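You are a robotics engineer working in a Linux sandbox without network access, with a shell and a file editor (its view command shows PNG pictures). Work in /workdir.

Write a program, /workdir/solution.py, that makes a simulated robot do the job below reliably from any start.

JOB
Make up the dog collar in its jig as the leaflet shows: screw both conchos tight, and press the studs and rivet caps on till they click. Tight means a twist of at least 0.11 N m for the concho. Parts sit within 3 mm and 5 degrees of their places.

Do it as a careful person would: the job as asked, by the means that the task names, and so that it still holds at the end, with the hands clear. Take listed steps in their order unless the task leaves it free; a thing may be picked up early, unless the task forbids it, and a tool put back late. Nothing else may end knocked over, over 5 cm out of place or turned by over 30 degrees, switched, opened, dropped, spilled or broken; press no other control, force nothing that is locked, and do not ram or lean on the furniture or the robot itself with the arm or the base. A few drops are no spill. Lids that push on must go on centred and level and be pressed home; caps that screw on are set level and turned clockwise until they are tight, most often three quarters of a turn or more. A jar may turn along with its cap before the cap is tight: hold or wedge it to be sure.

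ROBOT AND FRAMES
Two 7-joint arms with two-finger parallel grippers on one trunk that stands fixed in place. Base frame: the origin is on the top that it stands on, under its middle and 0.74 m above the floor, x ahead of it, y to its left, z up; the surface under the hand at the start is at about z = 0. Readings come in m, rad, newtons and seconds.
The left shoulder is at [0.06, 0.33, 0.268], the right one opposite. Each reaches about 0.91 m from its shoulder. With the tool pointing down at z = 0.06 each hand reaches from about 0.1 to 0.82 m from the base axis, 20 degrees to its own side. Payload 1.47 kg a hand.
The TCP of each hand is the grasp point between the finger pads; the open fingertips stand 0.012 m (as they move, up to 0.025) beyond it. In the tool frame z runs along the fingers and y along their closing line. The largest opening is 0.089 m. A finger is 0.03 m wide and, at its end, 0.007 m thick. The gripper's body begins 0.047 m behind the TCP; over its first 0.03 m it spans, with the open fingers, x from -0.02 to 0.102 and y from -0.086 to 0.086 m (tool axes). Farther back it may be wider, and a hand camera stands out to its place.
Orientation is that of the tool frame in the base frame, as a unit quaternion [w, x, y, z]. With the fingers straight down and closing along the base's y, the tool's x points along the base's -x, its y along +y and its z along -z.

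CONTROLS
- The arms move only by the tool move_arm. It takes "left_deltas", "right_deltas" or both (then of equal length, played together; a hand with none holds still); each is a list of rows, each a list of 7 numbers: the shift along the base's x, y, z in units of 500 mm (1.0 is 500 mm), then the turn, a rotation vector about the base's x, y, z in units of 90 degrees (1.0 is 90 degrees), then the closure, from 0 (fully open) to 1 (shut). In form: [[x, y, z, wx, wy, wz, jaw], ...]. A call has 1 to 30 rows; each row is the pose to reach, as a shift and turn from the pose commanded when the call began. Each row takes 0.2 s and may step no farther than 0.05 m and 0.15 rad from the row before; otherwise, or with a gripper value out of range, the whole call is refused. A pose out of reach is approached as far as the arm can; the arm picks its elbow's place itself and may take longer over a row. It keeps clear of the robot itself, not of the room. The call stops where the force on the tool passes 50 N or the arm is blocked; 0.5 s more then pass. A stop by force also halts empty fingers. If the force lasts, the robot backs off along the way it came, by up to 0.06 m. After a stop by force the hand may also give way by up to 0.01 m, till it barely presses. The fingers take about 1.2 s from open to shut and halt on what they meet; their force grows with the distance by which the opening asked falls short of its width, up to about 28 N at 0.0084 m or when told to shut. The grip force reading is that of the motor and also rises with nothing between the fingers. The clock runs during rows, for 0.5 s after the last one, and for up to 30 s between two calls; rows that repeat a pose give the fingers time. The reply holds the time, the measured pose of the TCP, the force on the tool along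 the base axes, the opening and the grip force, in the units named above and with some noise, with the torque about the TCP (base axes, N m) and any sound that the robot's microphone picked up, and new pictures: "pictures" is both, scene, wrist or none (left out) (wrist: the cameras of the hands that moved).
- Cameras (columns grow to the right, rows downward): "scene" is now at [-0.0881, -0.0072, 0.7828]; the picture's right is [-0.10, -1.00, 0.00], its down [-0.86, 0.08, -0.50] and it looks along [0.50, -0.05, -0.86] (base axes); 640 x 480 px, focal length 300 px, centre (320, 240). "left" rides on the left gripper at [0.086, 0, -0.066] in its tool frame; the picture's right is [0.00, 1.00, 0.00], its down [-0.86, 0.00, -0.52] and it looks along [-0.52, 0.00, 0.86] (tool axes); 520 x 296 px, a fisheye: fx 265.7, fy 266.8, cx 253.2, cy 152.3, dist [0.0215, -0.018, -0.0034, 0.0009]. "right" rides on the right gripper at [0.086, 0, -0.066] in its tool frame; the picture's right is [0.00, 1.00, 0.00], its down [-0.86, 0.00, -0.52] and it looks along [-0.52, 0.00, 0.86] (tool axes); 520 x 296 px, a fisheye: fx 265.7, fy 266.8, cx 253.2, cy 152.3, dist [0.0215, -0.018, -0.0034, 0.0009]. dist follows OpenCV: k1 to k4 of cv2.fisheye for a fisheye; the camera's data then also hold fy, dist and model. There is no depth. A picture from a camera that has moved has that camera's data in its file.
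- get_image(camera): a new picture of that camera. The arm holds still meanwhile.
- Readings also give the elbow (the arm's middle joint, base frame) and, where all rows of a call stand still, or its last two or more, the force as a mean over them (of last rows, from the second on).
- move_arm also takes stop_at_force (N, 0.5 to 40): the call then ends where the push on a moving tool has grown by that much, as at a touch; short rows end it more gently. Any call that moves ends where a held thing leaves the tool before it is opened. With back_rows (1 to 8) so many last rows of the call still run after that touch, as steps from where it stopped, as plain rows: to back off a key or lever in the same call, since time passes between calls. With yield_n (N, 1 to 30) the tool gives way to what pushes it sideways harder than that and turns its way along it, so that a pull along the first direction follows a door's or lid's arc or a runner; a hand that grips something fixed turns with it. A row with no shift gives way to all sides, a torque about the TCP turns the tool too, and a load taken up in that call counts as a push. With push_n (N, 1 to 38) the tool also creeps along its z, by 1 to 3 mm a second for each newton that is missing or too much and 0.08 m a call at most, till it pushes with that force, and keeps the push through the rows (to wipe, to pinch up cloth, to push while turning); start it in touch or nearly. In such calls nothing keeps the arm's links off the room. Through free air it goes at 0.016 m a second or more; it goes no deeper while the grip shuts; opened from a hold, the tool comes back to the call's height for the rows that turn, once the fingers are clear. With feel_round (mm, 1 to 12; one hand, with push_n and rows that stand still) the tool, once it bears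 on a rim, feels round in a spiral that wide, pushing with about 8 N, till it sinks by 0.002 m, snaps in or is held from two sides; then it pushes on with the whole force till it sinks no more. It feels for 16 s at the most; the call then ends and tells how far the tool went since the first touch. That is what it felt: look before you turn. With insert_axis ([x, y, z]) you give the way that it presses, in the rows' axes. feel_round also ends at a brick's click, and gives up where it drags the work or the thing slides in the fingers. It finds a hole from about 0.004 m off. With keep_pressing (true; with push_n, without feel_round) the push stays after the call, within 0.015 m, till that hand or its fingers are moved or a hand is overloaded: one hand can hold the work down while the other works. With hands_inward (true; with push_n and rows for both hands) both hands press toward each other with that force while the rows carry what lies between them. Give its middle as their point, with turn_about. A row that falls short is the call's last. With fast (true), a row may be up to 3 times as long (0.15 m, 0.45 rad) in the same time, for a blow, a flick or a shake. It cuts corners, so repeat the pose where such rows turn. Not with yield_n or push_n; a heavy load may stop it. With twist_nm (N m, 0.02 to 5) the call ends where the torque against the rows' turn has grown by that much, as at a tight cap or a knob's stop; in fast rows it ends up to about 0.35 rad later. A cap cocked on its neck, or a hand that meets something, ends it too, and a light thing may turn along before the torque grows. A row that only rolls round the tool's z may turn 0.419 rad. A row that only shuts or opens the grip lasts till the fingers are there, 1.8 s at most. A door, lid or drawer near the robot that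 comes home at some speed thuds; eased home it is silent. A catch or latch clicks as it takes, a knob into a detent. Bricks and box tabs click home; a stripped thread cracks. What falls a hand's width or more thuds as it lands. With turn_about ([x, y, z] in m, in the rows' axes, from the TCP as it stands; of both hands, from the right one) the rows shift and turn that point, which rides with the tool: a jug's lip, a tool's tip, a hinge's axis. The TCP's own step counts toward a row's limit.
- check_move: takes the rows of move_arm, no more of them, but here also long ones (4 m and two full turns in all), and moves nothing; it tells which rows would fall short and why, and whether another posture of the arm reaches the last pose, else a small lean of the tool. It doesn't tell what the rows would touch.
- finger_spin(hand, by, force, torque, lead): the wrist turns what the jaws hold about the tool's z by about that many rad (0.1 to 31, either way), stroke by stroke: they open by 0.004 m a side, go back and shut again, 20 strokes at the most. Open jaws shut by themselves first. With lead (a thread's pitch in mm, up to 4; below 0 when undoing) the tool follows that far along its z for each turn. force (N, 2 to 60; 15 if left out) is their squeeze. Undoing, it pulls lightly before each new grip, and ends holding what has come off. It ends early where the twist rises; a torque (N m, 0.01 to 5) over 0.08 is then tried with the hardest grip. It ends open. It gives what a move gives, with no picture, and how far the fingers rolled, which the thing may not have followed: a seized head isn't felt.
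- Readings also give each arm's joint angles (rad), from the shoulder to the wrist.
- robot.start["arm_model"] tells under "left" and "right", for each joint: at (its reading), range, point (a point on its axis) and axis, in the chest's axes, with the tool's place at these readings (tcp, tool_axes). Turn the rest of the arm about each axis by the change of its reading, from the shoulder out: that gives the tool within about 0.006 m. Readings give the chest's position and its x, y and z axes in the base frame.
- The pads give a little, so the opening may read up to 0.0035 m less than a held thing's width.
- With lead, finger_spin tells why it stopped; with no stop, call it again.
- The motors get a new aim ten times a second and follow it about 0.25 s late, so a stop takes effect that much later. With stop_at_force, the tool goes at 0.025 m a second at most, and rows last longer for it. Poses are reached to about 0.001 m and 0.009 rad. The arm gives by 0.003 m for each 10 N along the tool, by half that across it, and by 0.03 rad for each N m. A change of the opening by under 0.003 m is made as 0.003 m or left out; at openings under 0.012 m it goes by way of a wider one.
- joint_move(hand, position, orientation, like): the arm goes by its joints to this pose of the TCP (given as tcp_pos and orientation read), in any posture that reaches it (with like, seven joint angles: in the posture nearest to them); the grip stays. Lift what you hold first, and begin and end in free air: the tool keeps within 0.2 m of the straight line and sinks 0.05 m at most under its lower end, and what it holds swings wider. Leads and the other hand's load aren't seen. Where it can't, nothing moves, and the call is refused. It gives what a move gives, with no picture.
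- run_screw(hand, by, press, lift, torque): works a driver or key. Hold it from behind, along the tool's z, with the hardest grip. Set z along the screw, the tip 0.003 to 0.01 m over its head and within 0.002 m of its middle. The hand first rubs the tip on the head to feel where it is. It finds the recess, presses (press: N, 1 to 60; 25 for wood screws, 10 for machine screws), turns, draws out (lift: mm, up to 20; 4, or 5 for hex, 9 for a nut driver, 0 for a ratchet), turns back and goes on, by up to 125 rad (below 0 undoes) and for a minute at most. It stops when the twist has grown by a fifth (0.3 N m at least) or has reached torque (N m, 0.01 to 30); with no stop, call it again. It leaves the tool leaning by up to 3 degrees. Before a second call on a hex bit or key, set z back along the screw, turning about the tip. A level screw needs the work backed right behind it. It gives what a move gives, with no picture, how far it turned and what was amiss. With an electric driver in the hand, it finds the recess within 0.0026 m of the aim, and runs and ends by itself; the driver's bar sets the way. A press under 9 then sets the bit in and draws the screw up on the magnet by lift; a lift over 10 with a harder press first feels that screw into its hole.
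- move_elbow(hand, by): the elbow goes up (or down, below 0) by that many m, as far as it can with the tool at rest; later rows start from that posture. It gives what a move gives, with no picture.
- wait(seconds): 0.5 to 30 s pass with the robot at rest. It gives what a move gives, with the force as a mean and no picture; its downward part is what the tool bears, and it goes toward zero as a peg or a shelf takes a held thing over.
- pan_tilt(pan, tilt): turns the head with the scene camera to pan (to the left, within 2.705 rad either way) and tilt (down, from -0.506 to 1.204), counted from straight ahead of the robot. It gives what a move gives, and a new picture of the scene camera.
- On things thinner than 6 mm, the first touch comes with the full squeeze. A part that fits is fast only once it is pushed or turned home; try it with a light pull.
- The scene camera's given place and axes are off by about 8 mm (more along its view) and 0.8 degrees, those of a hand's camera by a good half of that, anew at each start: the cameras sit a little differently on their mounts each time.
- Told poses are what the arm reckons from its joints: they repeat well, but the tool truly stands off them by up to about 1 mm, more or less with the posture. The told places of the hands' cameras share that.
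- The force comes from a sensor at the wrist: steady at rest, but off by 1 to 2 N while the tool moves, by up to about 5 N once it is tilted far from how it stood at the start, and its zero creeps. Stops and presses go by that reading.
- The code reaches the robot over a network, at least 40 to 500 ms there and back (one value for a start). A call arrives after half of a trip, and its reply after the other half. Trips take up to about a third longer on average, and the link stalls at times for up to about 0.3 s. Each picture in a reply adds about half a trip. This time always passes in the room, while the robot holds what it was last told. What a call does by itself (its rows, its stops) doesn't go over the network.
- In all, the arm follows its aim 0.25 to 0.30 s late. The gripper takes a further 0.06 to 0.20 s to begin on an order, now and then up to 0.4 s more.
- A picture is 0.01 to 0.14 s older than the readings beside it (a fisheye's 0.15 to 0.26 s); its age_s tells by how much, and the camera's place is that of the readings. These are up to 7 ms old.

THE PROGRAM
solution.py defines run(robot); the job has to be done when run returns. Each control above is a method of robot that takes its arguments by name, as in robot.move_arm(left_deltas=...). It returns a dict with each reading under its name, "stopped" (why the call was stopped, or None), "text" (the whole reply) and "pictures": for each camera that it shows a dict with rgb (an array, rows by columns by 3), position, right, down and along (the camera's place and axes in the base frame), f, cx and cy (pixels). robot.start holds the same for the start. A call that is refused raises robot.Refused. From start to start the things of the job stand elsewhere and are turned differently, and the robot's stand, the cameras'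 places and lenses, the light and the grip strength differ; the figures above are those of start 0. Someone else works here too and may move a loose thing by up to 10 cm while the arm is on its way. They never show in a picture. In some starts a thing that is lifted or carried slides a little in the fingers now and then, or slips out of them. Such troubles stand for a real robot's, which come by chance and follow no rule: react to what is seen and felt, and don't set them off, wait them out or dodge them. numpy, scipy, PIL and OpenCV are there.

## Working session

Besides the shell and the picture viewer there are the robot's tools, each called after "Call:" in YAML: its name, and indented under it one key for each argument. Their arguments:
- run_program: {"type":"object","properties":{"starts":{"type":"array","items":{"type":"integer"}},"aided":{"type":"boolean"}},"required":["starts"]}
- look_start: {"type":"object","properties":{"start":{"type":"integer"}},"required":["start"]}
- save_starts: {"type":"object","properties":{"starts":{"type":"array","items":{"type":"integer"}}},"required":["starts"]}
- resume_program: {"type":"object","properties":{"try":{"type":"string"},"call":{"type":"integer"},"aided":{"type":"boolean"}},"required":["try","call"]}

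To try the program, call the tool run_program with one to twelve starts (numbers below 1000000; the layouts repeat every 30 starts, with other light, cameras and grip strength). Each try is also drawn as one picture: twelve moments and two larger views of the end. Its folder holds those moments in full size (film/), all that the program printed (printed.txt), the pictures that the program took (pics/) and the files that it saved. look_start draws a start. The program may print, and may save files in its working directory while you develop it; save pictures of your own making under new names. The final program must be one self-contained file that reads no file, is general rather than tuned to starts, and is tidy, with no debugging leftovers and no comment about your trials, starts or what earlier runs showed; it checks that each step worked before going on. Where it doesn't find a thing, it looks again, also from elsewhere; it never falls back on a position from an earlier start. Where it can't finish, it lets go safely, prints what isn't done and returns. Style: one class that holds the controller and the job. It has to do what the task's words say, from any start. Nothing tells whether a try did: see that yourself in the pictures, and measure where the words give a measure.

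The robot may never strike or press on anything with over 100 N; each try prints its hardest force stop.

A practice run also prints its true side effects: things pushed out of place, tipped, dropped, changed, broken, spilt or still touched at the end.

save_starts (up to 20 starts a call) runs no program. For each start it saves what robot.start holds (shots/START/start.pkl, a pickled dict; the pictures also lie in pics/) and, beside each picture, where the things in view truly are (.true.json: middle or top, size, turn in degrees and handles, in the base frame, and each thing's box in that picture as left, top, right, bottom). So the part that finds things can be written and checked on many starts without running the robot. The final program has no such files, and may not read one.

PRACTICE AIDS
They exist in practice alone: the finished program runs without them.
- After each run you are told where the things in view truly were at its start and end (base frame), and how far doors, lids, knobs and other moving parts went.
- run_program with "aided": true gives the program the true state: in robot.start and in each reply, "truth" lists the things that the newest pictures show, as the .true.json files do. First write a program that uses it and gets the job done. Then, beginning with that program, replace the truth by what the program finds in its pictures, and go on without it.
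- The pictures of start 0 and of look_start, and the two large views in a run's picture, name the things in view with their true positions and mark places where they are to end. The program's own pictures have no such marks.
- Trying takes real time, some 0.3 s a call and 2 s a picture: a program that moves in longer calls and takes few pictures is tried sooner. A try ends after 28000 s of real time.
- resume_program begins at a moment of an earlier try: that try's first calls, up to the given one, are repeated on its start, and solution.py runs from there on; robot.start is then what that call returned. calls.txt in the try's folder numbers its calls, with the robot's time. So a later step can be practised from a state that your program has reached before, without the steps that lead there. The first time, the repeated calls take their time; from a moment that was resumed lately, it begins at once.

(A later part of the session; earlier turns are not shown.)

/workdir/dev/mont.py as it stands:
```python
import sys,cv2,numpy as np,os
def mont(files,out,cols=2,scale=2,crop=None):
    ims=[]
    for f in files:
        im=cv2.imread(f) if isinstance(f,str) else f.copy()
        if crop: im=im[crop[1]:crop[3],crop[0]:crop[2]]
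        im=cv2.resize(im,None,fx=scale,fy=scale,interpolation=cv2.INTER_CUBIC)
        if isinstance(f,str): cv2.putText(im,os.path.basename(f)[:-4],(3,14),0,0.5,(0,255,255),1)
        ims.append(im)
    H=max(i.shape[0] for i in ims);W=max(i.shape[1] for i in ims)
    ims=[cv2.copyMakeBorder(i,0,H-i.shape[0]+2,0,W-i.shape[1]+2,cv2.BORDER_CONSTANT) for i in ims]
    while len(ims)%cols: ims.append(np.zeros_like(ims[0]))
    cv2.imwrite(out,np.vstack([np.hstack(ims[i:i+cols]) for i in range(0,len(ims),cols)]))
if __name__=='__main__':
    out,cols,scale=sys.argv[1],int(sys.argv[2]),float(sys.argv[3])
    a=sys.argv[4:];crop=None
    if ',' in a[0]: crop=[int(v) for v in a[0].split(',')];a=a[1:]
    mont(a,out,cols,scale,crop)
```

```bash
cd /workdir; cat dev/ends.py; dev/py ends.py 047; cmp solution.py dev/v4_core.txt && echo same; head -5 runs/047_start290/calls.txt | cut -c1-300; grep -n "finger_spin" runs/047_start290/calls.txt | cut -c1-400; grep -n "def screw" -A32 solution.py
```

```text
"""dev: the collar in the last film frame of each try of a run"""
import sys,glob,cv2,numpy as np,os
from mont import mont
ims=[]
for d in sorted(glob.glob(f'/workdir/runs/{sys.argv[1]}_*')):
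    im=cv2.imread(sorted(glob.glob(d+'/film/*.png'))[-1]); b,g,r=np.moveaxis(cv2.GaussianBlur(im,(0,0),1).astype(float)+2,-1,0)
    blue=np.uint8((np.log(b/r)>0.4)&(b>35)); n,lab,st,_=cv2.connectedComponentsWithStats(cv2.morphologyEx(blue,cv2.MORPH_CLOSE,np.ones((15,15))))
    x,y,w,h,_=st[1+np.argmax(st[1:,4])]; cx,cy=x+w//2,y+h//2
    c=cv2.resize(im[cy-42:cy+42,cx-112:cx+112],None,fx=3.3,fy=3.3,interpolation=cv2.INTER_CUBIC); c=np.uint8(255*(c/255)**0.75)
    cv2.putText(c,os.path.basename(d)[9:],(3,16),0,0.6,(0,255,255),1); ims.append(c)
print(im.shape); mont(ims,'/workdir/dev/ends.png',2,1)
(400, 640, 3)
same
1 1.4 s move_arm
2 2.2 s move_arm
3 4.6 s joint_move
4 7.5 s joint_move
5 10.3 s joint_move
288:288 651.9 s finger_spin
292:292 704.2 s finger_spin
348:348 859.6 s finger_spin
352:352 920.7 s finger_spin
1670:    def screw(self, post):
1671-        """Turn a concho down until it takes the twist asked for."""
1672-        middle = at_height(post.axis, post.seat + 4.5 + fingertip(25))
1673-        tight = False
1674-        for _ in range(5):
1675-            self.lower(middle + 3 * UP, opening=34, hold=3)
1676-            self.steer(middle, speed=20, hold=1, stop_at_force=7)
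1677-            self.move(opening=0)
1678-            post.covered = abs(self.width() - 25) < 3
1679-            if post.covered:
1680-                self.command('finger_spin', hand=self.hand, by=14, force=20, torque=TIGHT, lead=0.5)
1681-                self.take_over(self.hand)
1682-                tight = 'torque asked for' in self.state['text']
1683-            if tight or not post.covered:
1684-                break
1685-        self.move(opening=max(self.width(), 34), hold=4)
1686-        self.move(self.aim[0] + 40 * UP)
1687-        return tight
1688-
1689-    def return_to(self, post):
1690-        """Bring the open fingers back over a part that stands on its post."""
1691-        self.register(self.look_at(placed(post.place, self.board), 2))
1692-        post.axis = placed(post.place, self.board)
1693-        positions, axes, cost = self.post_poses(post, [0, 0, fingertip(25)], 25)
1694-        hand, best, posture = self.choose(positions + 30 * UP, axes, dict.fromkeys(HANDS, cost))
1695-        self.travel(hand, positions[best] + 30 * UP, axes[best], posture)
1696-        self.move(opening=34, hold=4)
1697-
1698-    def failures(self, part):
1699-        """How often the taking of a part has failed where this one lies."""
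1700-        return sum(apart(part.centre, place) < 10 for place in self.troubles)
1701-
1702-    def next_part(self, kind):
```

View /workdir/dev/ends.png

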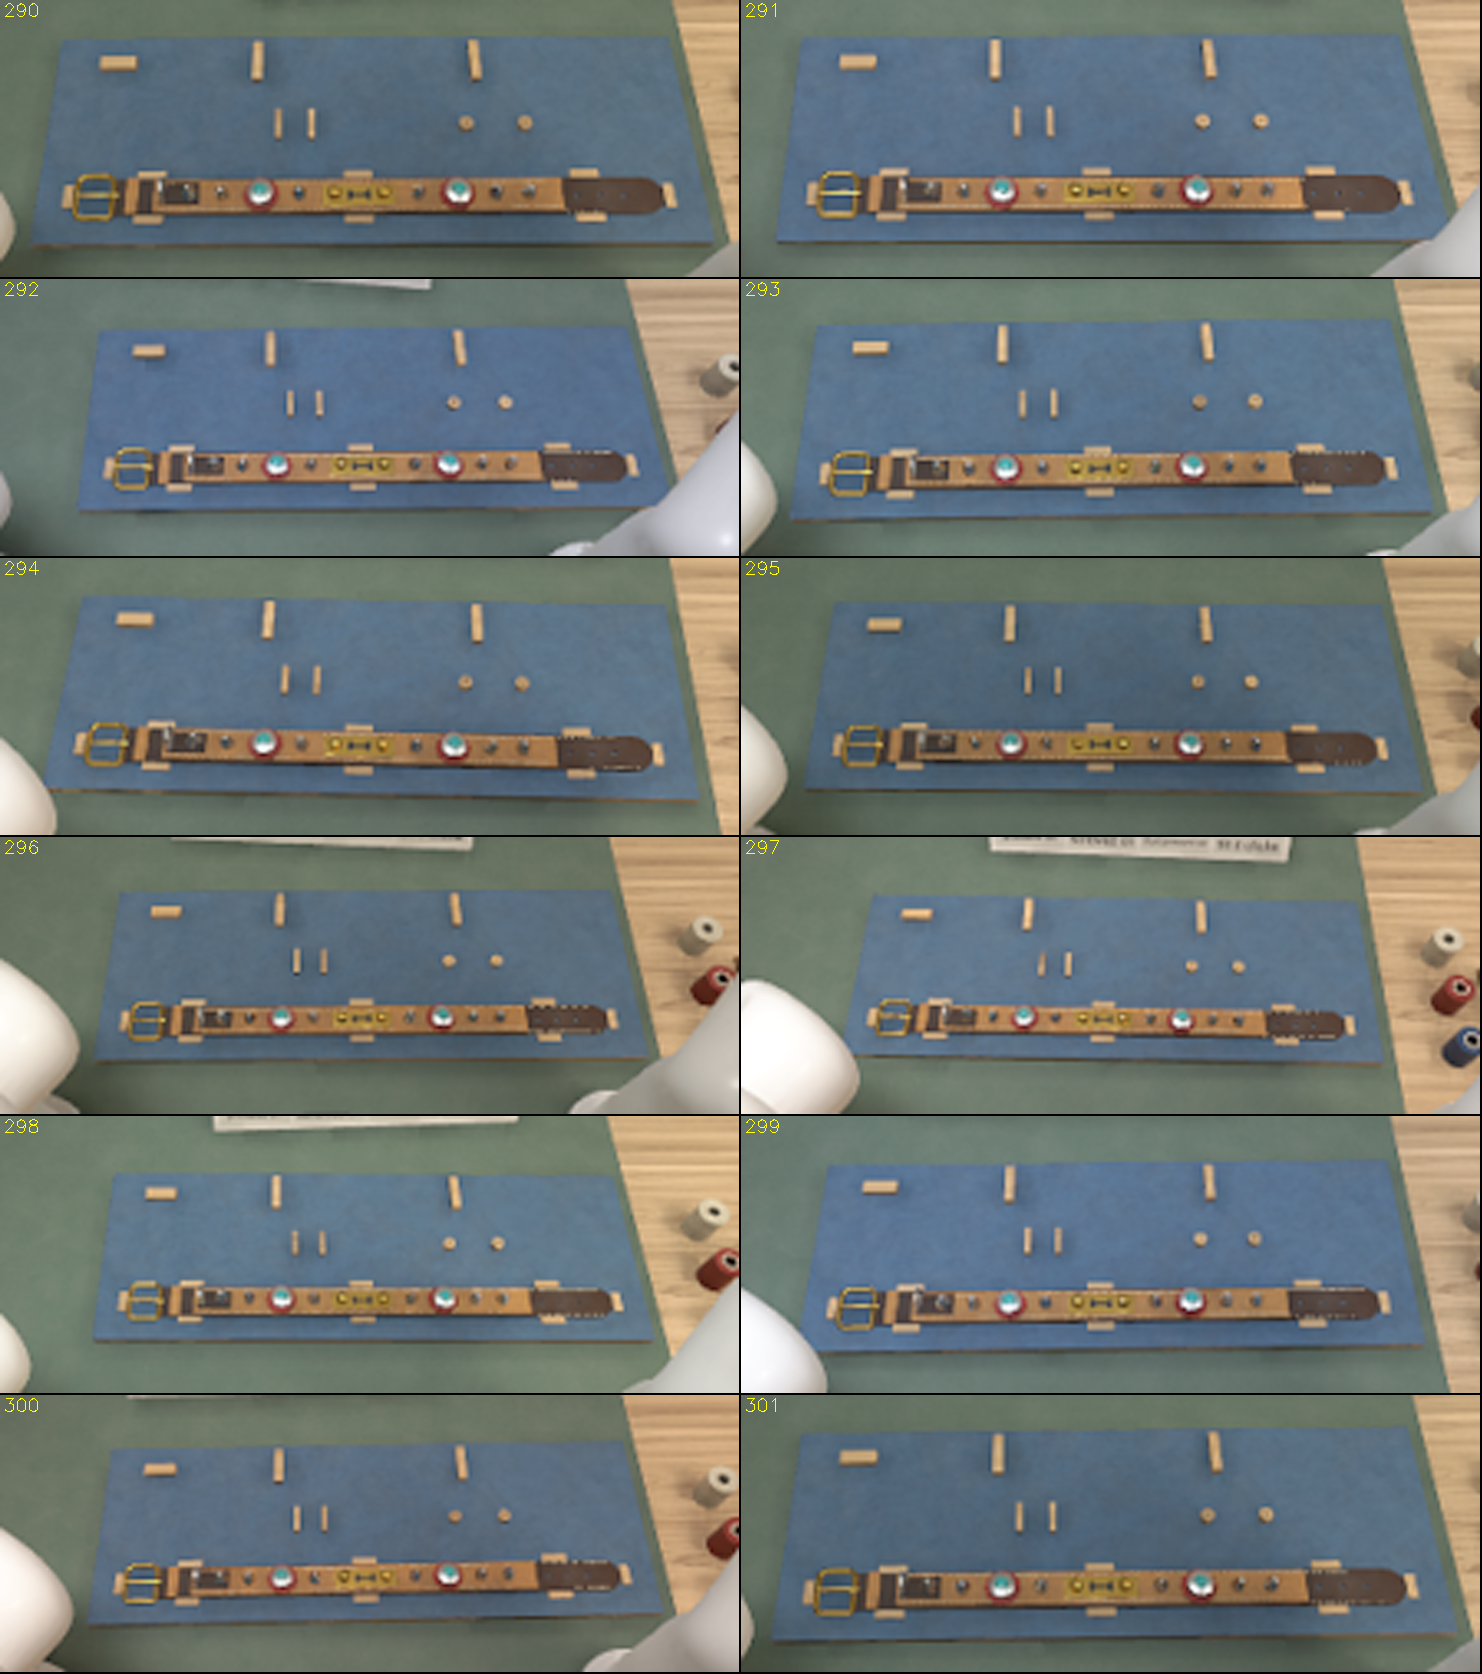

